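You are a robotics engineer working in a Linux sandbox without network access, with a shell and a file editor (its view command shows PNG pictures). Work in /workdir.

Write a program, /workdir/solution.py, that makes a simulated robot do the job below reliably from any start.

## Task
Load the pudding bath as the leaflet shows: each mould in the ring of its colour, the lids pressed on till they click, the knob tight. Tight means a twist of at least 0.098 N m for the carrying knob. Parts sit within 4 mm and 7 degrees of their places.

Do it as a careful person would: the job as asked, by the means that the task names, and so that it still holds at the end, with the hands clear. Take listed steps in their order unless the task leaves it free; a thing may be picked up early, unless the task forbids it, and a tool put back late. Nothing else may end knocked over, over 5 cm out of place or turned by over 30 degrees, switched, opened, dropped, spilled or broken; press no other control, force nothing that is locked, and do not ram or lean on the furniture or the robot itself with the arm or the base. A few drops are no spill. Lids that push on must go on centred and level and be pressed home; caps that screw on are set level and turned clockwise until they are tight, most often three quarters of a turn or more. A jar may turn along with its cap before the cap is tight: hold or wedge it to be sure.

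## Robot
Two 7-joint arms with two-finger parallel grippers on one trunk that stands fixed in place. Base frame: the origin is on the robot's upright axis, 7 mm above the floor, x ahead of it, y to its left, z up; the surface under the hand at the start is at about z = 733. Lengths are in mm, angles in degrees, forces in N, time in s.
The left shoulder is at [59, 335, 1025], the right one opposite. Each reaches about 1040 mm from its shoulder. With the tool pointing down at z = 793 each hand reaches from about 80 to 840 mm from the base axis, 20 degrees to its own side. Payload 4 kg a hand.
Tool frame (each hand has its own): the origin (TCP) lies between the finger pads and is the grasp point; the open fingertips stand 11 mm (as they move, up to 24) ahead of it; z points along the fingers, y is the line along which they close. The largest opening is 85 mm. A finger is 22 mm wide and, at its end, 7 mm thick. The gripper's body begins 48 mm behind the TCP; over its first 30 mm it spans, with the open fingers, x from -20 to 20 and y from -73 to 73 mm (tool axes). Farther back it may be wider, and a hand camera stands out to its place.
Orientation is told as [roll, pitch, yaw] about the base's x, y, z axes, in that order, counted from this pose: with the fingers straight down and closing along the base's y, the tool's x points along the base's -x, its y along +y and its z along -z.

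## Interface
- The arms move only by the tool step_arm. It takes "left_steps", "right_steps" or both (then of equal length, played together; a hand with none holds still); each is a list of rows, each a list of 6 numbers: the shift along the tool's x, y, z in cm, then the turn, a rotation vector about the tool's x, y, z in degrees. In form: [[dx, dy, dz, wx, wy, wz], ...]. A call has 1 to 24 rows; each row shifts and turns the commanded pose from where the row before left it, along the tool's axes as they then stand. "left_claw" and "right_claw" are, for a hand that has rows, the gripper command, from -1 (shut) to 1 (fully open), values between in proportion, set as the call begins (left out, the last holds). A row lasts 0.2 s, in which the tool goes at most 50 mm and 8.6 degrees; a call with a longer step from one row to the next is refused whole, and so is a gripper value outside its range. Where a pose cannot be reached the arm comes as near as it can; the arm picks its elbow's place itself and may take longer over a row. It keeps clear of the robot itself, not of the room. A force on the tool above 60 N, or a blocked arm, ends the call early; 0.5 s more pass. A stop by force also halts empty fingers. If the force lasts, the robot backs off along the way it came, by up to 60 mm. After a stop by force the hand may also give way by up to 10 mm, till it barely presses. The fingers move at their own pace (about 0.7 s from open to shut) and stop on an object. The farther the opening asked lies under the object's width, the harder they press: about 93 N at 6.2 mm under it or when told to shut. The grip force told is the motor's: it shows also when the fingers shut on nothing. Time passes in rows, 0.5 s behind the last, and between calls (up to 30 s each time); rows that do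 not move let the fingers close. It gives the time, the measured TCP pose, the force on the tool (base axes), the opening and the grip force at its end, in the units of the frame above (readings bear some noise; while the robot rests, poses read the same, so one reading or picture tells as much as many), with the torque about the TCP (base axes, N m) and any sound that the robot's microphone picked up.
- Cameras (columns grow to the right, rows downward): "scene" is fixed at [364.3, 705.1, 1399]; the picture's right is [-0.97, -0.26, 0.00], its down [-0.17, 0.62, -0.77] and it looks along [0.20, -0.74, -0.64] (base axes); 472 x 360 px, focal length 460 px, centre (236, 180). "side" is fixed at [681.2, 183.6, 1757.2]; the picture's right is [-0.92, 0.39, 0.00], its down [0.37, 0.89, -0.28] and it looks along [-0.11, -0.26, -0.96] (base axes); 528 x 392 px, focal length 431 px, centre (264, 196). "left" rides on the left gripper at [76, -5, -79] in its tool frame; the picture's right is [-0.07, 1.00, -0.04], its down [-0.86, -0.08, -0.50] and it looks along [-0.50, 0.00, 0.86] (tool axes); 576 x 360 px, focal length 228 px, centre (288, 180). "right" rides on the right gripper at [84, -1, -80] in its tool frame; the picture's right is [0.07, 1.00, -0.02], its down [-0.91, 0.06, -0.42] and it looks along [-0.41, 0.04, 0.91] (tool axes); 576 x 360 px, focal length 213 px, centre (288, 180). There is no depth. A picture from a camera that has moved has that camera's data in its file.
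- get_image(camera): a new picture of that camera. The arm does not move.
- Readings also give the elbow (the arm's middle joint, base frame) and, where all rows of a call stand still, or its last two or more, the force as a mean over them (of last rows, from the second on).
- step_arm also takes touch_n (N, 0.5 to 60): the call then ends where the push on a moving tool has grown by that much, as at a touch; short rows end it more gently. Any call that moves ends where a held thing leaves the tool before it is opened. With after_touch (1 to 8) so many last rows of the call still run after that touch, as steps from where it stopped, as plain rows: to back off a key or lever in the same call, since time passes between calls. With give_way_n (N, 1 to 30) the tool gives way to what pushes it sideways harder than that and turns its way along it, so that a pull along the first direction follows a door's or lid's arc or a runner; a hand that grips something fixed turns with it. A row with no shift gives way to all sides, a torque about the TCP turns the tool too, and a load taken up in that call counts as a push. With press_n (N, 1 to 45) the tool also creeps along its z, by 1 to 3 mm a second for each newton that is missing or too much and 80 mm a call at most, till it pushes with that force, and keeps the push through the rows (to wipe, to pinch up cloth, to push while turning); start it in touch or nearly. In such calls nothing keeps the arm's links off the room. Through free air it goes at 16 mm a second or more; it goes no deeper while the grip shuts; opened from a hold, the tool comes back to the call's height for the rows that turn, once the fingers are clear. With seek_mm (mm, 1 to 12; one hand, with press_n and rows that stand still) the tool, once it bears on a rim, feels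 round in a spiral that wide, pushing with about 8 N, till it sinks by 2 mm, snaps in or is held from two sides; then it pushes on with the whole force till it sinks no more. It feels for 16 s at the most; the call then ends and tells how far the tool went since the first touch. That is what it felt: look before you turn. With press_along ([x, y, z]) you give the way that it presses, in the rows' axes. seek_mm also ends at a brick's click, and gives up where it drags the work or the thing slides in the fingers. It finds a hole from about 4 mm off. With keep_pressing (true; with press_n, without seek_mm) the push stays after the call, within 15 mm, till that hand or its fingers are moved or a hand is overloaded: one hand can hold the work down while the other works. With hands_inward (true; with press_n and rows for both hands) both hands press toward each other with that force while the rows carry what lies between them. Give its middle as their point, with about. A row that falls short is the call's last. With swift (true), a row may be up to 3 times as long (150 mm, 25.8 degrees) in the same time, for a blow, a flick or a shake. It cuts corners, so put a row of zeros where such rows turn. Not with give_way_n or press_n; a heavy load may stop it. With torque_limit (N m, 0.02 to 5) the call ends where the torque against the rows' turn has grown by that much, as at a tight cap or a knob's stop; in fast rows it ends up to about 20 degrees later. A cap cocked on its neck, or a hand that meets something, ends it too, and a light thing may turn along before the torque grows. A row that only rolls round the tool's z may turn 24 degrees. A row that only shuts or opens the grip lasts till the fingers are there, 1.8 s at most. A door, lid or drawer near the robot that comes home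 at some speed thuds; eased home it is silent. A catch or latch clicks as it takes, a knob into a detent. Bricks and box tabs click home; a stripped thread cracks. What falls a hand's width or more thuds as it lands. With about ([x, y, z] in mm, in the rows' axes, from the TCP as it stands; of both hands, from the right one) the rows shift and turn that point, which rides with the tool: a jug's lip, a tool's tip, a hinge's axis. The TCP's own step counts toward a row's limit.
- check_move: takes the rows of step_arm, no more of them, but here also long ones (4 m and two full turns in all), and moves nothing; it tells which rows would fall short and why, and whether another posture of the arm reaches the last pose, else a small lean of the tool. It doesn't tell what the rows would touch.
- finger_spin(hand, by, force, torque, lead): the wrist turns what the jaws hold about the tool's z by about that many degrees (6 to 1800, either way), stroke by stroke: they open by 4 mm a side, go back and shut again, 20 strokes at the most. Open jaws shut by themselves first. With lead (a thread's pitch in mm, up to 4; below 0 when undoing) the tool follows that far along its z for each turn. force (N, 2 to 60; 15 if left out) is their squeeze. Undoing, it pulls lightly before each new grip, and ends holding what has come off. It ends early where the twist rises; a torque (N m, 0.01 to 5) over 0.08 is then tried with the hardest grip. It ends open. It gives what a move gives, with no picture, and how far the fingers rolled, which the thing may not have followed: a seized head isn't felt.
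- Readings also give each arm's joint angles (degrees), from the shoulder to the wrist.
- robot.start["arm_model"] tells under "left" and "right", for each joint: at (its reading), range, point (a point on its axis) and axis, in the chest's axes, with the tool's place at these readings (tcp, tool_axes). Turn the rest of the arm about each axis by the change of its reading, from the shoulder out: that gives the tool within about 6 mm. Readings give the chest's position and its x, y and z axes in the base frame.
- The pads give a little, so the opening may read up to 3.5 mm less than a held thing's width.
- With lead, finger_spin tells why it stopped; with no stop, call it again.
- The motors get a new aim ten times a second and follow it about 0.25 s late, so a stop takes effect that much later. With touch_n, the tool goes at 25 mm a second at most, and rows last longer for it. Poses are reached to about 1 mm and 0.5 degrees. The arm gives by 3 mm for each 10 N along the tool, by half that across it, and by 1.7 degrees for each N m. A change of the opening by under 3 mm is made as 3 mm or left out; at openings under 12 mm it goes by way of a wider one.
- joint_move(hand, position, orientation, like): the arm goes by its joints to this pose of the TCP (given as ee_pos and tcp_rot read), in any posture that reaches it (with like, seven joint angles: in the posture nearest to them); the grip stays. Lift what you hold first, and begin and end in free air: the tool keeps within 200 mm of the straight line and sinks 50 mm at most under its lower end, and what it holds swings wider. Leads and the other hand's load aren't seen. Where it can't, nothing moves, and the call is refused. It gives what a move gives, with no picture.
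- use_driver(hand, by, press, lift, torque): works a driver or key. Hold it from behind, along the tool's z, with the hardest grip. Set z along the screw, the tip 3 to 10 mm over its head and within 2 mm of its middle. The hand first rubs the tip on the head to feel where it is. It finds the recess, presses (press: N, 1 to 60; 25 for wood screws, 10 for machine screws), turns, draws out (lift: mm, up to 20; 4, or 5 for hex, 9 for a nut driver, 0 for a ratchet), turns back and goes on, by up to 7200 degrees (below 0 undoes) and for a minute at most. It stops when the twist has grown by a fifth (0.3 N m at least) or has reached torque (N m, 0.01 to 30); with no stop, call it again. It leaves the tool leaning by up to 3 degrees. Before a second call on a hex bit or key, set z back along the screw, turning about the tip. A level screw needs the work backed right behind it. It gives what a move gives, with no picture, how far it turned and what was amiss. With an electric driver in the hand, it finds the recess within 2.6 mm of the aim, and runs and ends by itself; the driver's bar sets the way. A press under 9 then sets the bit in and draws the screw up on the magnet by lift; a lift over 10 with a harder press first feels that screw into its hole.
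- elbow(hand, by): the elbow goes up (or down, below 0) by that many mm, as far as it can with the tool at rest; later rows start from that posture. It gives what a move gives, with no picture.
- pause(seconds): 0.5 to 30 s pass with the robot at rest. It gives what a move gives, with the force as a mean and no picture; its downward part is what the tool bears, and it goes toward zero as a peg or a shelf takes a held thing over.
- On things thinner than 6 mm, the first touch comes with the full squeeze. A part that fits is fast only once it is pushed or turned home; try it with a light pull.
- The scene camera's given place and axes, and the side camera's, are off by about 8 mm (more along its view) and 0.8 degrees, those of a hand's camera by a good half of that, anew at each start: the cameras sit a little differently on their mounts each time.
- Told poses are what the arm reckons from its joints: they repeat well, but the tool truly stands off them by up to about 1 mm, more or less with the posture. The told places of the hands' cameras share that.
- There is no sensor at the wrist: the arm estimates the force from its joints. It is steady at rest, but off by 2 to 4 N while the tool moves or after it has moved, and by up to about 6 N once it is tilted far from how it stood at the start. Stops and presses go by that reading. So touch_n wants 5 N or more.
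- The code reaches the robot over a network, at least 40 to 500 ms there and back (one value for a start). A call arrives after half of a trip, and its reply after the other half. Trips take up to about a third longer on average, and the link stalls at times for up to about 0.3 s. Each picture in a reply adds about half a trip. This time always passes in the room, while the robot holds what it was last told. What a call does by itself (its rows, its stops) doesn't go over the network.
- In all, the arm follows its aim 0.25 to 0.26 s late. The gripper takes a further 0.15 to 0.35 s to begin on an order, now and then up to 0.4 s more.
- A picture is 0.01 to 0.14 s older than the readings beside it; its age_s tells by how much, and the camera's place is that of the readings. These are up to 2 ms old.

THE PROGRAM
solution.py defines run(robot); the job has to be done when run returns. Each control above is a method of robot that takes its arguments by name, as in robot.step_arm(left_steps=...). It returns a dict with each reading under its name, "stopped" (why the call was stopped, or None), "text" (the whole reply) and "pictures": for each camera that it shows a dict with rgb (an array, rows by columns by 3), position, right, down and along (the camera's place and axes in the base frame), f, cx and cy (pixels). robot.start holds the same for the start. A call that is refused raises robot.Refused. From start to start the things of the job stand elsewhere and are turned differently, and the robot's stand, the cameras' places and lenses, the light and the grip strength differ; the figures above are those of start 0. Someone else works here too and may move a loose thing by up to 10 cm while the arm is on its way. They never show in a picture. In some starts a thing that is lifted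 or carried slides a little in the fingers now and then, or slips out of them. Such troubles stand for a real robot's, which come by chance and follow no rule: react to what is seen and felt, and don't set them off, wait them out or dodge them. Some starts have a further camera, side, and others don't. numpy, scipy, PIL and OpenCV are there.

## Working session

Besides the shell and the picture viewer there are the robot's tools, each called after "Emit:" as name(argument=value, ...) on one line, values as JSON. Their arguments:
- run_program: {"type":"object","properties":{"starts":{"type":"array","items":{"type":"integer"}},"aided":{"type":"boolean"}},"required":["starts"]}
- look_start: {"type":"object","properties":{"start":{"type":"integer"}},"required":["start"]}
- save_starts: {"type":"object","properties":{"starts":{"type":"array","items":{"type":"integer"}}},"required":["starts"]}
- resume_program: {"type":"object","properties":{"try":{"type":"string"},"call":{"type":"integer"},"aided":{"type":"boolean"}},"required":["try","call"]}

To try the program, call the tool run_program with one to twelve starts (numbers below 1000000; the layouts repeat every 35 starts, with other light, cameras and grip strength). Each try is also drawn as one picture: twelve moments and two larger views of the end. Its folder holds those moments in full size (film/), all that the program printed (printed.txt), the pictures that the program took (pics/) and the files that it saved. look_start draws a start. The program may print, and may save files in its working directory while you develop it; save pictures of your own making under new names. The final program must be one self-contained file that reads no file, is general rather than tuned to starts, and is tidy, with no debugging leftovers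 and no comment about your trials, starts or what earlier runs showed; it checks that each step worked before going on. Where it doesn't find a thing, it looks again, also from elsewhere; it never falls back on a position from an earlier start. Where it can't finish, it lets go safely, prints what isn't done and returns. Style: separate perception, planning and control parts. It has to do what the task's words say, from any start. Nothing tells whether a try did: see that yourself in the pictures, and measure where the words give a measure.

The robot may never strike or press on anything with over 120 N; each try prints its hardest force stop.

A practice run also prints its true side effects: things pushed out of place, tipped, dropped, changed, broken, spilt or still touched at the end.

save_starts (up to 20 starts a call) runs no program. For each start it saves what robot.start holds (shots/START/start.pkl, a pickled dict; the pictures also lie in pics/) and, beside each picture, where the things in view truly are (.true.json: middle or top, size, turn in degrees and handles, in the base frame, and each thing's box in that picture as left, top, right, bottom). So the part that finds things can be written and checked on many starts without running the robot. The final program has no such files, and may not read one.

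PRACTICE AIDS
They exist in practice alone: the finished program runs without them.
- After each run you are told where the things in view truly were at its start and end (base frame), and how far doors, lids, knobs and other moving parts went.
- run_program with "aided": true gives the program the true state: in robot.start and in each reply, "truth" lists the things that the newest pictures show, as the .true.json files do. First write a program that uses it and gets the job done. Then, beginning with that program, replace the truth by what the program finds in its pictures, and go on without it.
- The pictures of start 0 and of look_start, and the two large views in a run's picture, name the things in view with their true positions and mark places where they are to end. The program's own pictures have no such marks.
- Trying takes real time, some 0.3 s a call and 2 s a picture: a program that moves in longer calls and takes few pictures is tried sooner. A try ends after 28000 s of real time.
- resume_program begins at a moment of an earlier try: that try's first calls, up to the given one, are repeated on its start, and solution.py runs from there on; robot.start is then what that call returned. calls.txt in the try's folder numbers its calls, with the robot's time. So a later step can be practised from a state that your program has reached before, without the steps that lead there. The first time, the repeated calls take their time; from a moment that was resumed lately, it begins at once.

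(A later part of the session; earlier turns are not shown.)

```bash
cd /workdir/dev && cat p2_perception.py | head -c 29500
```

```text
# ======================================================================================
# Perception
# ======================================================================================

HUE = {"red": 30.0, "yellow": 73.0, "green": 157.0, "blue": 255.0, "pudding": 80.0, "knob": 41.0}
GREY = np.full(3, 1 / 3)
SLIDE, SLIDE_AND_TURN, ANY_WAY = np.eye(6)[[0, 1]], np.eye(6)[[0, 1, 5]], np.eye(6)
OUT = circle(1.0, 0.0)
ROUND = np.cross(UP, OUT)
# The mixes of red, green and blue that best tell the pudding from the rim of each mould.
PUDDING = {"red": (-0.3, 1.0, -0.2), "yellow": (-0.9, 0.0, 0.4), "green": (1.1, -0.3, -0.3), "blue": (0.7, 0.4, -0.7)}
# The round face by which each loose part is known from above: (radius, height).
FACE = {"mould": (23.5, MOULD_TOP - 2), "lid": (LID_RADIUS, LID_DECK), "knob": (KNOB_RADIUS - 1, KNOB_TOP)}


def tint(angle):
    """Weights that tell how far a colour departs from grey toward the hue at this angle."""
    return toward(angle)[:2] @ np.array([[0.866, -0.866, 0.0], [0.5, 0.5, -1.0]])


def likeness(rgb, name):
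    """How strongly and purely colours show the named hue."""
    return rgb @ tint(HUE[name]) - 1.2 * np.abs(rgb @ tint(HUE[name] + 90))


def chroma(rgb):
    return np.hypot(rgb @ tint(0.0), rgb @ tint(90.0))


def hue(rgb):
    return np.degrees(np.arctan2(rgb @ tint(90.0), rgb @ tint(0.0)))


class Grid:
    """Square cells over a part of the bench, indexed by x and then y."""

    def __init__(self, corners=BENCH, cell=2.0):
        (x0, y0), (x1, y1) = corners
        self.cell, self.corner = cell, np.array([x0, y0])
        self.points = np.moveaxis(np.mgrid[x0:x1:cell, y0:y1:cell, 0:1], 0, -1)[:, :, 0]

    @classmethod
    def about(cls, point, reach, cell=2.0):
        return cls((point[:2] - reach, point[:2] + reach), cell)

    def read(self, values, points):
        """The values in the cells nearest to the points."""
        index = np.rint((points[..., :2] - self.corner) / self.cell).astype(int)
        index = np.clip(index, 0, np.array(values.shape[:2]) - 1)
        return values[index[..., 0], index[..., 1]]

    def peaks(self, values, least, count):
        """The highest local maxima as (value, point)."""
        values, size = cv2.blur(values.astype(np.float32), (3, 3)), int(42 / self.cell) | 1
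        top = (values >= cv2.dilate(values, np.ones((size, size)))) & (values > least)
        return sorted(zip(values[top], self.points[top]), key=lambda peak: -peak[0])[:count]


@dataclass
class Eye:
    """What is known of a hand camera: how it sits off its told place, and the table's height as it sees it."""
    offset: np.ndarray = field(default_factory=lambda: np.zeros(6))
    table: float = USUAL_TABLE
    calibrated: bool = False


class View:
    """A hand camera's picture, balanced so that the table is a grey of 1, with the fingers blanked out."""

    def __init__(self, eye, picture, tcp, axes, gap):
        self.eye, self.focal = eye, picture["f"]
        self.centre = np.array([picture["cx"], picture["cy"]]) - 0.5
        self.told_origin = np.array(picture["position"], float)
        told = np.array([picture["right"], picture["down"], picture["along"]], float).T
        self.told_axes = Rotation.from_matrix(told).as_matrix()
        rgb = np.asarray(picture["rgb"], np.float32) + 1
        fingers = np.zeros(rgb.shape[:2], np.uint8)
        for box in finger_boxes(gap):
            corners = self.project(tcp + np.array(list(itertools.product(*box))) @ axes.T)
            cv2.fillConvexPoly(fingers, cv2.convexHull(np.rint(corners).astype(np.int32)), 1)
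        fingers = cv2.dilate(fingers, np.ones((3, 3) if eye.calibrated else (19, 19))) > 0
        self.rgb = (rgb / self._table_colour(rgb, fingers)).astype(np.float32)
        self.rgb[fingers] = np.nan

    def _table_colour(self, rgb, fingers):
        """The prevailing colour in that part of the picture which lies toward the middle of the bench."""
        rows, cols = (index[::7] for index in np.nonzero(~fingers))
        away = np.linalg.norm(self.on_level(np.stack([cols, rows], axis=1), self.eye.table)[:, :2] - BENCH_MIDDLE, axis=1)
        colours = rgb[rows, cols][away <= np.percentile(away, 60)]
        light = colours @ GREY
        lit = light >= np.percentile(light, 30)
        return np.median(colours[lit] / light[lit, None], axis=0) * np.percentile(light, 58)

    @property
    def origin(self):
        return self.told_origin + self.told_axes @ self.eye.offset[:3]

    @property
    def axes(self):
        return self.told_axes @ turned(self.eye.offset[3:])

    def project(self, points):
        seen = (points - self.origin) @ self.axes
        return self.centre + self.focal * seen[..., :2] / np.maximum(seen[..., 2:], 1.0)

    def on_level(self, pixels, z):
        """The points at height z that the pixels show."""
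        rays = np.insert((pixels - self.centre) / self.focal, 2, 1.0, axis=-1) @ self.axes.T
        return self.origin + rays * (z - self.origin[2]) / np.minimum(rays[..., 2:], -1e-3)

    def sample(self, pixels):
        """The colours at a table of pixel places; NaN where the picture shows nothing of the scene."""
        return cv2.remap(self.rgb, pixels.astype(np.float32), None, cv2.INTER_LINEAR, borderValue=(np.nan,) * 3)

    def colours(self, points):
        return self.sample(self.project(points)[None])[0]

    def shows(self, point):
        return np.isfinite(self.colours(point + circle(20.0, 0.0, 6))).all()

    def from_above(self, grid, z):
        """The picture laid onto the level plane at height z."""
        return self.sample(self.project(grid.points + z * UP))

    def hidden(self, points, things):
        """Which of the points lie behind the round solids of the things."""
        hidden, rays = np.zeros(len(points), bool), (self.origin - points)[:, None]
        for thing in things:
            middles, radii = thing.discs()
            share = (middles - points[:, None]) @ thing.axes[:, 2] / (rays @ thing.axes[:, 2] + 1e-9)
            miss = np.linalg.norm(points[:, None] + share[..., None] * rays - middles, axis=-1)
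            hidden |= ((share > 0) & (miss < radii + 2.0)).any(axis=1)
        return hidden


# ---- Measuring: a part's edges are traced in the pictures and its pose is fitted to them.

def stronger(weights):
    """An edge at which this mix of the colour channels is stronger inside than outside."""
    return lambda inside, outside: (inside - outside) @ np.asarray(weights)


def darker(inside, outside):
    return 0.3 * np.log((outside @ GREY + 0.1) / (inside @ GREY + 0.1))


def browner(inside, outside):
    return (inside - outside) @ (2 * tint(HUE["knob"]) - 0.25 * GREY)


def different(inside, outside):
    return 0.6 * np.linalg.norm(inside - outside, axis=-1)


def rim(thing, view, radius, near_z, far_z, about=(0.0, 0.0, 0.0)):
    """A circle in the thing's frame whose side toward the camera lies at another height than the rest."""
    camera = (view.origin - thing.at(about)) @ thing.axes / thing.scale
    return about + radius * OUT + np.where(OUT @ camera > radius, near_z, far_z)[:, None] * UP


def contours(thing, view):
    """The edges that an upright thing shows, each as (points, anticlockwise directions, kind of edge) in its own frame."""
    if thing.kind == "rack":
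        return [(circle(RING_RADIUS, PLATE_TOP) + [along, 0, 0], ROUND, stronger(tint(HUE[colour])))
                for colour, along in RING_AT.items()]
    if thing.kind == "pan":
        sides = [((x, sign * 43.0, PAN_TOP), (-sign, 0, 0)) for sign in (1, -1) for x in range(-140, 141, 7)]
        ends = [((sign * 157.8, y, PAN_TOP), (0, sign, 0)) for sign in (1, -1) for y in range(-30, 31, 4)]
        handles = [((sign * 177.0, y, PAN_TOP - 4), (0, sign, 0)) for sign in (1, -1) for y in range(-21, 22, 3)]
        return [(*np.array(sides + ends + handles, float).transpose(1, 0, 2), darker)]
    if thing.kind == "mould":
        hollow = 0.0 if thing.colour == "yellow" else 3.3  # a yellow wall hardly differs from the pudding
        edges = [(rim(thing, view, 23.4, MOULD_TOP, MOULD_TOP - hollow), ROUND, stronger(PUDDING[thing.colour or "blue"]))]
        if thing.colour:
            _, top, low_radius, top_radius = CONES["mould"][0]
            camera = (view.origin - thing.foot) @ thing.axes / thing.scale
            wall_shows = OUT @ camera > low_radius + (top_radius - low_radius) * camera[2] / top
            points = np.where(wall_shows[:, None], circle(low_radius, 0.0), circle(top_radius, top))
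            clear = ~wall_shows | (thing.on is None)
            edges.append((points[clear], ROUND[clear], stronger(tint(HUE[thing.colour]))))
        return edges
    if thing.kind == "knob":
        return [(rim(thing, view, 14.8, KNOB_COLLAR - 2, KNOB_TOP - 1), ROUND, browner)]
    if thing.on is None:
        return [(circle(LID_RADIUS, LID_DECK), ROUND, stronger(GREY))]
    return [(rim(thing, view, LID_RADIUS, 0.0, LID_DECK), ROUND, different)]


def lid_rims(rack, view):
    """The edges of a rack whose rings lie under closed moulds."""
    return [(rim(rack, view, LID_RADIUS, 0.0, LID_DECK, (along, 0.0, MOULD_SEAT + LID_SEAT)), ROUND, different)
            for along in RING_AT.values()]


def outline(part, view):
    """The edges of a round part that may lie any way up."""
    hulls, edges = [], []
    for z0, z1, r0, r1 in CONES[part.kind]:
        corners = np.concatenate([circle(r0, z0, 32), circle(r1, z1, 32)])
        pixels = view.project(part.at(corners)).astype(np.float32)
        order = cv2.convexHull(pixels, clockwise=True, returnPoints=False)[:, 0]
        hulls.append((corners[np.append(order, order[0])], pixels[order]))
    edge_kind = {"lid": different, "knob": browner}.get(part.kind) or stronger(tint(HUE[part.colour]))
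    for corners, own in hulls:
        marks = np.cumsum([0.0, *np.linalg.norm(np.diff(corners, axis=0), axis=1)])
        points, ahead = (np.stack([np.interp(np.arange(0, marks[-1] - 1, 3.0) + step, marks, values) for values in corners.T], axis=1)
                         for step in (0.0, 0.5))
        outer = [all(hull is own or cv2.pointPolygonTest(hull, tuple(pixel), False) < 0 for _, hull in hulls)
                 for pixel in view.project(part.at(points))]
        if any(outer):
            edges.append((points[outer], (ahead - points)[outer], edge_kind))
    if part.kind == "lid":
        from_over = (view.origin - part.foot) @ part.axes[:, 2] > 0
        edges.append(((circle(STEM_RADIUS, LID_TOP) if from_over else circle(MOULD_RADIUS + 0.5, 0.0))[::3], ROUND[::3], different))
    return edges


class Trace:
    """Where a view shows a thing's edges, sought within `reach` mm of where they are expected."""

    def __init__(self, view, thing, reach, others, edges=contours):
        self.view, self.expected, found = view, 0, []
        for model, ahead, edge_kind in edges(thing, view):
            pixels = view.project(thing.at(model))
            along = view.project(thing.at(model + ahead)) - pixels
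            normals = along[:, ::-1] * [-1, 1] / (np.linalg.norm(along, axis=1, keepdims=True) + 1e-9)
            pixels_per_mm = view.focal / np.linalg.norm(view.origin - thing.at(model.mean(axis=0)))
            span, self.tolerance = max(1.5, reach * pixels_per_mm), max(0.9, 0.7 * pixels_per_mm)
            steps = np.arange(-span - 1, span + 1.01, 0.25)
            profile = view.sample(pixels[:, None] + steps[:, None] * normals[:, None])
            fall = edge_kind(profile[:, :-8], profile[:, 8:])
            shown = np.isfinite(fall).all(axis=1) & ~view.hidden(thing.at(model), others)
            fall = np.nan_to_num(fall)
            peak, height = fall.argmax(axis=1)[:, None], fall.max(axis=1)[:, None]
            crest = np.clip(fall - 0.7 * height, 0, None) * (np.abs(np.arange(fall.shape[1]) - peak) < 6)
            edge = pixels + normals * (crest @ steps[4:-4] / (crest.sum(axis=1) + 1e-9))[:, None]
            found.append(np.hstack([model, normals, edge])[shown & (height[:, 0] > 0.04)])
            self.expected += shown.sum()
        self.model, self.normals, self.pixels = np.split(np.vstack(found), [3, 5], axis=1)

    def misfit(self, thing):
        return ((self.view.project(thing.at(self.model)) - self.pixels) * self.normals).sum(axis=1)

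    def agreement(self, thing):
        """The share of the expected edge points that lie where this thing would have them."""
        misfit = self.misfit(thing)
        swell = np.clip(np.median(misfit), -1, 1) if len(misfit) else 0.0
        return (np.abs(misfit - swell) < self.tolerance).sum() / max(self.expected, 30)


def fit(thing, views, freedom, others=(), reaches=(5.0, 2.5, 1.5), edges=contours):
    """The thing moved onto its edges in the views, and how well they agree (0 to 1).

    Each row of `freedom` is a way in which it may move: a shift and a turn.
    """
    def moved(values):
        return thing.moved(*np.split(values @ freedom, 2))

    def misfit(values):
        trial = moved(values)
        return np.concatenate([trace.misfit(trial) for trace in traces] + [0.05 * values])

    for reach in reaches:
        traces = [Trace(view, thing, reach, others, edges) for view in views]
        thing = moved(least_squares(misfit, np.zeros(len(freedom)), loss="cauchy", f_scale=reach / 3).x)
    return thing, float(np.average([trace.agreement(thing) for trace in traces],
                                   weights=[trace.expected + 1 for trace in traces]))


def align(thing, view, others=(), edges=contours, reach=24.0):
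    """The thing shifted within the reach and turned by up to 4 degrees to where most of its edges show."""
    shifts, trials = Grid.about(np.zeros(2), reach, 1.5).points.reshape(-1, 1, 3), []
    for turn in (0.0,) if thing.kind in FACE else np.arange(-4.0, 4.1, 0.8):
        trial, score = thing.moved(0.0, turn * UP), 0.0
        for model, ahead, edge_kind in edges(trial, view):
            sides = (view.sample(view.project(trial.at(model + step * np.cross(ahead, UP)) + shifts)) for step in (-1.8, 1.8))
            score = score + np.clip(np.nan_to_num(edge_kind(*sides)), -0.05, 0.2) @ ~view.hidden(trial.at(model), others)
        trials.append((score.max(), trial.moved(shifts[score.argmax(), 0])))
    return max(trials, key=lambda trial: trial[0])[1]


def measure(thing, view, things, reach=24.0):
    """The thing as the view shows it, near where it is expected; None if it is not there."""
    edges = contours
    if thing.kind == "rack" and sum(other.kind == "lid" and isinstance(other.on, Thing) for other in things) > 2:
        edges, things = lid_rims, [other for other in things if other.kind in ("rack", "knob")]
    others = [other for other in things if other is not thing or thing.kind == "rack"]
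    freedom = SLIDE if thing.kind in FACE else SLIDE_AND_TURN
    seen, agreement = fit(align(thing, view, others, edges, reach), [view], freedom, others, (3.0, 2.0), edges)
    return seen if agreement > 0.52 else None


def measure_pan(pan, view, things):
    """The pan, which may have been pushed aside or turned; None if it is not there."""
    others = [thing for thing in things if thing is not pan]
    trials = (measure(pan.moved(0.0, turn * UP), view, others, 24.0 if turn else 110.0) for turn in (0, -8, 8, -16, 16, -24))
    return next(filter(None, trials), None)


def measure_held(load, view, tool_axes):
    """The load as it lies between the fingers; None if the view leaves that in doubt."""
    x, y, z = tool_axes.T
    turns = {"rack": [y, load.axes[:, 2]], "mould": [y]}.get(load.kind, [])
    freedom = np.array([[*way, 0, 0, 0] for way in (x, y, z)] + [[0, 0, 0, *axis] for axis in turns])
    others = [load] if load.kind == "rack" else []
    trials = [fit(load.moved(-sunk * UP), [view], freedom, others, (6.0 if others else 3.0, 2.5, 1.2)) for sunk in (-4, 0, 4, 8)]
    seen, agreement = max(trials, key=lambda trial: trial[1] - 0.01 * np.linalg.norm(trial[0].foot - load.foot))
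    return seen if agreement > 0.6 else None


def calibrate(eye, rack, views, others, sized):
    """Finds how the camera sits from views of the rings from all round. Returns the rack's place and, unless sized, size."""
    def adopt(values):
        eye.offset = values[:6]
        return replace(rack.moved(values[6:9], values[9] * UP), scale=rack.scale + (0.0 if sized else values[10] / 100))

    def misfit(values):
        trial = adopt(values)
        belief = values * [0.05, 0.05, 0.05, 0.5, 0.5, 0.5, 0, 0, 0, 0, 0, 1]
        return np.concatenate([trace.misfit(trial) - values[11] for trace in traces] + [belief])

    before = eye.offset
    values = np.concatenate([before, np.zeros(6)])
    alone = [fit(rack, [view], np.eye(6)[[0, 1, 2, 5]], others, (14.0, 9.0, 5.0, 2.5))[0] for view in views]
    traces = [Trace(view, seen, 2.5, others) for view, seen in zip(views, alone)]
    for tolerance in (3.0, 1.0, 0.3):
        values = least_squares(misfit, values, loss="cauchy", f_scale=tolerance).x
        found = adopt(values)
        traces = [Trace(view, found, 2.0, others) for view in views]
    agreements = [trace.agreement(found) for trace in traces if trace.expected > 60]
    if len(agreements) < 3 or min(agreements) < 0.55:
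        eye.offset = before
        raise Trouble("the views of the rack do not agree")
    eye.calibrated = True
    eye.table = found.foot[2] - (PAN_FLOOR * found.scale if rack.on else 0.0)
    return found


# ---- Finding: each kind of part is sought in pictures laid onto the plane of its top.

def find_rack(views, table):
    """The rack, known by its row of four coloured rings."""
    grid, guesses = Grid(), []
    spokes = np.stack([circle(radius, 0.0, 16) for radius in range(22, 33, 2)])
    for view in views:
        rgb, rings = view.from_above(grid, table + PLATE_TOP), {}
        for colour in RING_AT:
            paint = np.clip(np.nan_to_num(likeness(rgb, colour)), 0, 0.12)
            hollow = (cv2.blur(paint, (33, 33)) > 0.006) & ~(chroma(rgb) > 0.2)
            rings[colour] = np.zeros(hollow.shape)
            around = grid.read(paint, grid.points[hollow][:, None, None] + spokes).max(axis=1)
            rings[colour][hollow] = np.sort(around, axis=1)[:, 2:9].mean(axis=1)
        spots = [(RING_AT[colour], point) for colour in RING_AT for _, point in grid.peaks(rings[colour], 0.04, 4)]
        for (first, a), (second, b) in itertools.combinations(spots, 2):
            if second > first and 0.8 < apart(a, b) / (second - first) < 1.2:
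                unit = (b - a) / (second - first)
                score = sum(grid.read(rings[colour], a + unit * (along - first)) for colour, along in RING_AT.items())
                foot = a - unit * first + table * UP
                guesses.append((score, view, Thing("rack", foot, np.linalg.norm(unit), turned(bearing(unit) * UP))))
    for score, view, guess in sorted(guesses, key=lambda guess: -guess[0])[:8]:
        rack, agreement = fit(guess, [view], SLIDE_AND_TURN)
        if score > 0.24 and agreement > 0.5:
            return rack
    return None


def find_pan(views, table, scale):
    """The pan, known as a dark oblong of its size with lighter ground on every side."""
    grid, guesses = Grid(cell=4.0), []
    inside = np.array([(x, y, 0) for x in np.linspace(-150, 150, 9) for y in (-37, 0, 37)], float)
    borders = np.array([[(x, sign * 58, 0) for x in np.linspace(-140, 140, 8)] for sign in (1, -1)]
                       + [[(sign * 190, y, 0) for y in np.linspace(-40, 40, 8)] for sign in (1, -1)], float)
    for view in views:
        rgb = view.from_above(grid, table + PAN_TOP * scale)
        dark = np.nan_to_num(np.clip((0.8 - rgb @ GREY - chroma(rgb)) / 0.25, 0, 1), nan=0.5)
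        dark = cv2.blur(dark, (2, 2))
        middles = grid.points[cv2.blur(dark, (15, 15)) > 0.6]
        trials = []
        for yaw in np.arange(-180.0, 0.0, 3.0) if len(middles) else ():
            axes = turned(yaw * UP)
            filled = grid.read(dark, middles[:, None] + scale * inside @ axes.T).mean(axis=1)
            beside = grid.read(dark, middles[:, None, None] + scale * borders @ axes.T).mean(axis=2)
            score = filled - (beside.mean(axis=1) + beside.max(axis=1)) / 2
            trials.append((score.max(), Thing("pan", middles[score.argmax()] + table * UP, scale, axes)))
        score, guess = max(trials, key=lambda trial: trial[0], default=(0.0, None))
        if score > 0.4:
            pan, agreement = fit(align(guess, view), [view], SLIDE_AND_TURN, reaches=(3.0, 2.0))
            guesses.append((score + agreement, pan))
    score, pan = max(guesses, key=lambda guess: guess[0], default=(0.0, None))
    return pan if score > 1.1 else None


def colours_about(view, thing, radii):
    """The colours that the view shows on circles about the thing's axis, at the height of its round face."""
    rgb = view.colours(thing.at(np.concatenate([circle(radius, FACE[thing.kind][1], 24) for radius in radii])))
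    return rgb[np.isfinite(rgb).all(axis=1)]


def mould_colour(view, mould):
    """The colour of a mould's rim, judged against its pudding; "" if it has none of the four."""
    band = np.stack([view.colours(mould.at(circle(radius, MOULD_TOP))) for radius in np.arange(21.5, 28)])
    band, face = band[:, np.isfinite(band).all(axis=(0, 2))], colours_about(view, mould, (6.0, 12.0))
    if min(band.shape[1], len(face)) < 20:
        return ""
    pudding = hue(np.median(face, axis=0))
    band = band / np.median(band @ GREY)
    aside = band @ tint(pudding + 86)
    signs = {"blue": np.median((band @ tint(HUE["blue"])).max(axis=0)) > 0.085,
             "green": np.median(aside.max(axis=0)) > 0.06,
             "red": np.median(aside.min(axis=0)) < -0.09,
             "yellow": np.median(band[2] @ tint(HUE["yellow"])) > 0.25}
    return next((colour for colour, shown in signs.items() if shown and abs(pudding - HUE["pudding"]) < 13), "")


def looks_like(kind, rgb):
    """Where the colour could be that of this kind's round face."""
    light = rgb @ GREY
    if kind == "mould":
        return (likeness(rgb, "pudding") > 0.17 * light) & (light > 0.55)
    if kind == "knob":
        return (likeness(rgb, "knob") > 0.04 * light) & (light < 1.15) & (chroma(rgb) < 0.52)
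    return (chroma(rgb) < 0.2 * light) & (light > 0.65)


def sits(part, view, things):
    """Whether the view shows the part on its seat. A lid, whose edge is faint against the rack, has to hide the mould."""
    if part.kind == "lid":
        face = colours_about(view, part, (15.0, 23.0))
        return len(face) > 15 and looks_like("lid", face).mean() > 0.8
    seen = measure(part, view, things)
    return seen is not None and apart(seen.foot, part.foot) < 5


def stands_out(view, thing):
    """Whether the thing's round face is of one colour, and much of the ground about it of another."""
    radius = FACE[thing.kind][0]
    face, ground = (colours_about(view, thing, radii) for radii in ((0.55 * radius, 0.75 * radius), (radius + 7, radius + 12)))
    if min(len(face), len(ground)) < 16:
        return False
    colour = np.median(face, axis=0)
    even = np.mean(different(face, colour) < 0.18 * (colour @ GREY))
    plain = ground @ GREY < 0.95 * (colour @ GREY) if thing.kind == "lid" else ~looks_like(thing.kind, ground)
    if thing.kind == "knob" and thing.on is None:
        plain = (chroma(ground) < 0.17) & (ground @ GREY > 0.5)
    return even > 0.55 and plain.mean() > 0.5


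def find_round(view, kind, foot_z, scale, grid, others=()):
    """The upright moulds, lids or knobs that the view shows standing at that height, as (agreement, thing)."""
    radius, height = np.array(FACE[kind]) * scale
    rgb = view.from_above(grid, foot_z + height)
    size = int(1.3 * radius / grid.cell) | 1
    filled = cv2.blur(looks_like(kind, rgb).astype(np.float32), (size, size)) > 0.85
    middles = grid.points[filled][:, None]
    step = grid.read(rgb, middles + circle(radius - 3, 0.0, 16)) - grid.read(rgb, middles + circle(radius + 3.5, 0.0, 16))
    contrast = np.nan_to_num(step @ GREY if kind == "lid" else np.linalg.norm(step, axis=-1) * 0.6)
    score = np.zeros(filled.shape)
    score[filled] = np.sort(np.minimum(contrast, 0.4), axis=1)[:, 2:8].mean(axis=1)
    found = []
    for _, point in grid.peaks(score, 0.03, 12):
        thing = Thing(kind, point + foot_z * UP, scale)
        if kind == "mould":
            thing = fit(thing, [view], SLIDE, others, (4.0,))[0]
            thing.colour = mould_colour(view, thing)
        thing, agreement = fit(thing, [view], SLIDE, others, (4.0, 2.5))
        if agreement > 0.6 and (thing.colour or kind != "mould") and stands_out(view, thing):
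            found.append((agreement, thing))
    return found


def find_loose(views, table, scale):
    """The round parts on the table that two views at least agree on, the surest first."""
    groups, grid = [], Grid()
    for view, kind in itertools.product(views, FACE):
        for agreement, thing in find_round(view, kind, table, scale, grid):
            same = [group for group in groups if group[0][1].name == thing.name and apart(group[0][1].foot, thing.foot) < 20]
            if not same:
                groups.append([])
            (same or groups)[-1].append((agreement ** 2, thing))
    groups.sort(key=lambda group: -sum(weight for weight, _ in group))
    return [replace(group[0][1], foot=np.mean([thing.foot for _, thing in group], axis=0))
            for group in groups if len(group) > 1]


# ---- A part that has fallen may lie any way up and on anything: its outline is fitted to several views.

def paint(part, rgb):
    """How much the colours look like some side of the part."""
    light = rgb @ GREY
    if part.kind == "lid":
        return np.clip(light - 5 * np.maximum(chroma(rgb) - 0.1 * light, 0), 0.7, 1.5)
    if part.kind == "knob":
        return looks_like("knob", rgb) + 0 * light
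    return np.maximum(likeness(rgb, part.colour) > 0.06 * light, 0.6 * looks_like("mould", rgb)) + 0 * light


def find_blobs(part, views, table, grid, things):
    """Points, at any height, where the views show a patch of the part's colour and size; the clearest first."""
    radius = max(part.discs()[1])
    size, around = int(radius / grid.cell) | 1, circle(1.6 * radius, 0.0, 10)
    heights, scores = table + np.arange(14.0, 90.0, 8.0), []
    for z in heights:
        maps = np.stack([paint(part, view.from_above(grid, z)) for view in views])
        shown = np.isfinite(maps).sum(axis=0)
        mean = cv2.blur(np.nansum(maps, axis=0) / np.maximum(shown, 1), (size, size))
        ground = np.sort(grid.read(mean, grid.points[:, :, None] + around))[..., 4:].mean(axis=-1)
        free = shown > 1
        for thing in things:
            if thing.kind in FACE:
                free &= np.linalg.norm((grid.points + z * UP - thing.middle) * [1, 1, 0.6], axis=-1) > FACE[thing.kind][0]
        scores.append((mean - ground) * free)
    best = np.argmax(scores, axis=0)
    return [point + heights[grid.read(best, point)] * UP for _, point in grid.peaks(np.max(scores, axis=0), 0.04, 12)]


def has_own_colours(mould, views):
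    """Whether the mould's colour shows just inside its outline, and pudding where its top faces a camera."""
    walls = np.concatenate([view.colours(0.93 * mould.at(points) + 0.07 * mould.middle)
                            for view in views for points, _, _ in outline(mould, view)])
    tops = [hue(rgb) for view in views if (view.origin - mould.middle) @ mould.axes[:, 2] > 120
            for rgb in colours_about(view, mould, (6.0,))]
    return np.nanmedian(np.abs(wrap(hue(walls) - HUE[mould.colour]))) < 23 and (not tops or abs(np.median(tops) - HUE["pudding"]) < 15)


def fit_fallen(part, views, table, things):
    """The part as it best fits the views, any way up, and how well it does. It cannot float or lie under the table."""
    near = [thing for thing in things if min(beside for beside, _ in columns(part.middle, thing)) < 45]

    def fitted(start, reaches):
        seen, agreement = fit(start, views, ANY_WAY, near, reaches, outline)
        unlikely = seen.bottom < table - 4 or (seen.bottom > table + 4 and not near)
        return agreement - 0.15 * unlikely - 0.03 * seen.lean / 180, seen

    starts = [part.tipped(lean, way) for lean, count in ((0, 1), (40, 6), (90, 10), (140, 6), (180, 1))
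              for way in np.arange(count) * 360.0 / count]
    _, best = max((fitted(start, (10.0, 6.0, 3.0)) for start in starts), key=lambda trial: trial[0])
    reverse, body = best.tipped(180 - best.lean, bearing(-best.axes[:, 2])), np.mean(CONES[part.kind][0][:2]) * UP
    starts = best, reverse.moved(best.at(body) - reverse.at(body))
    return max((fitted(start, (4.0, 2.5, 1.5)) for start in starts), key=lambda trial: trial[0])


def find_fallen(part, views, table, things, grid, least):
    """The ways that the part may lie which agree with the views by `least` or more, the likeliest first."""
    points = [thing.middle for view in views for _, thing in find_round(view, part.kind, table, part.scale, grid)
              if thing.name == part.name] + find_blobs(part, views, table, grid, things)
    found = []
    for number, point in enumerate(points):
        nearest = sorted((view for view in views if view.shows(point)), key=lambda view: apart(view.origin, point))[:4]
        if len(nearest) > 1 and all(np.linalg.norm(point - tried) > 12 for tried in points[:number]):
            agreement, seen = fit_fall
```

```bash
cd /workdir/dev && cat p2_perception.py | tail -c +29501
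```

```text
en(part.moved(point - part.middle), nearest, table, things)
            alone = all(np.linalg.norm(seen.middle - thing.middle) > 16 for thing in things if thing.kind in FACE)
            if agreement > least and alone and (part.kind != "mould" or has_own_colours(seen, nearest)):
                found.append((agreement - apart(seen.foot, part.foot) / 1000, seen))
    return [seen for _, seen in sorted(found, key=lambda trial: -trial[0])]


def fit_rack(guess, views, table):
    """The rack about where it is guessed, standing or leaning on the pan; None if the views do not agree on it."""
    nearest = sorted((view for view in views if view.shows(guess.foot)), key=lambda view: apart(view.origin, guess.foot))[:4]
    for roll, height in ((0, 0), (0, PAN_TOP), (25, 28), (-25, 28), (50, 32), (-50, 32)) if len(nearest) > 1 else ():
        start = replace(guess, foot=np.append(guess.foot[:2], table + height), axes=turned(guess.yaw * UP) @ turned([roll, 0, 0]))
        rack, agreement = fit(align(start, nearest[0], reach=60.0), nearest, ANY_WAY, reaches=(12.0, 8.0, 5.0, 2.5, 1.5))
        if agreement > 0.75:
            return replace(rack, axes=turned(rack.yaw * UP)) if rack.lean < 4 else rack
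    return None


class Clutter:
    """The part of the bench that no view shows as bare table and that no part of the kit accounts for."""

    def __init__(self, views, table, things):
        self.grid = Grid(cell=4.0)
        bare = np.zeros(self.grid.points.shape[:2], bool)
        for view in views:
            rgb = cv2.blur(np.nan_to_num(view.from_above(Grid(), table)), (2, 2))[1::2, 1::2]
            light = (rgb @ GREY).astype(np.float32)
            even = cv2.morphologyEx(light, cv2.MORPH_GRADIENT, np.ones((3, 3))) < 0.13
            count, labels = cv2.connectedComponents((even & (light > 0.5) & (chroma(rgb) < 0.13)).astype(np.uint8), connectivity=4)
            for label in range(1, count):
                patch = labels == label
                if patch.sum() > 1500 and 0.7 < np.median(light[patch]) < 1.2:
                    bare |= patch
        for thing in things:
            for distance, _ in columns(self.grid.points, thing):
                bare |= distance < 14
        taken = cv2.morphologyEx((~bare).astype(np.uint8), cv2.MORPH_OPEN, np.ones((9, 9)))
        self.distance = self.grid.cell * (cv2.distanceTransform(1 - taken, cv2.DIST_L2, 5)
                                          - cv2.distanceTransform(taken, cv2.DIST_L2, 5))

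    def distance_of(self, points):
        """How far beside the clutter the points lie; below zero over it."""
        return self.grid.read(self.distance, points)


class Scene:
    """Where the things are, as last seen."""

    def __init__(self):
        self.table = USUAL_TABLE
        self.pan = self.rack = self.clutter = None
        self.parts, self.missing = [], []

    @property
    def scale(self):
        return self.rack.scale

    @property
    def rack_on_rim(self):
        return self.pan is not None and self.rack.on is None and self.rack.foot[2] > self.table + 3.5

    def things(self, *but):
        return [thing for thing in (self.pan, self.rack, *self.parts) if thing is not None and thing not in but]

    def loose(self, name=None):
        """The parts that stand on the table; with a name, only those."""
        return [part for part in self.parts if part.on is None and name in (None, part.name)]

    def borne(self, base, name):
        """The part of that name that sits on the base, or None."""
        return next((part for part in self.parts if base and part.on is base and part.name == name), None)

    def move(self, thing, to):
        """Notes that the thing, with all that it bears, stands as `to` does."""
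        turn = to.axes @ thing.axes.T
        for part in self.things():
            if part.on is thing:
                self.move(part, replace(part, foot=to.foot + turn @ (part.foot - thing.foot), axes=turn @ part.axes))
        thing.foot, thing.axes, thing.on = to.foot, to.axes, to.on

    def level(self, table):
        """Takes on the table's height as another camera sees it."""
        for thing in self.things():
            thing.foot = thing.foot + (table - self.table) * UP
        self.table = table

    def lose(self, part):
        """Notes that it is no longer known where the part is."""
        part.on = None
        if part in self.parts:
            part.astray = True
            self.parts.remove(part)
            self.missing.append(part)

    def regain(self, part, seen):
        """Notes that a missing part lies as seen."""
        part.astray = seen.lean > 8 or abs(seen.foot[2] - self.table) > 4
        self.move(part, seen if part.astray else replace(seen, foot=np.append(seen.middle[:2], self.table), axes=np.eye(3)))
        self.missing.remove(part)
        self.parts.append(part)

    def take_stock(self, views):
        """Adds the loose parts that were not known yet, and misses those that are no longer where they stood."""
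        unseen = self.loose()
        for seen in find_loose(views, self.table, self.scale):
            known = [part for part in self.parts + self.missing if part.name == seen.name]
            same = [part for part in known if part in unseen and not part.astray and apart(part.foot, seen.foot) < 15]
            if same:
                unseen.remove(same[0])
                same[0].foot = seen.foot
            elif len(known) < (len(RING_AT) if seen.kind == "lid" else 1) and clearance(seen.foot[None], self.things()) > 5:
                self.parts.append(seen)
        for part in unseen:
            self.lose(part)

    def refresh(self, view, about):
        """Brings the loose parts about a point up to date. Returns how far each of those seen has moved."""
        grid, shifts = Grid.about(about, 150.0), {}
        seen = [thing for kind in FACE for _, thing in find_round(view, kind, self.table, self.scale, grid)]
        pairs = [(apart(part.foot, thing.foot), part, thing) for thing in seen for part in self.loose(thing.name)]
        for distance, part, thing in sorted(pairs, key=lambda pair: pair[0]):
            if distance < 130 and part not in shifts and thing in seen:
                seen.remove(thing)
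                shifts[part], part.foot = distance, thing.foot
        return shifts
```

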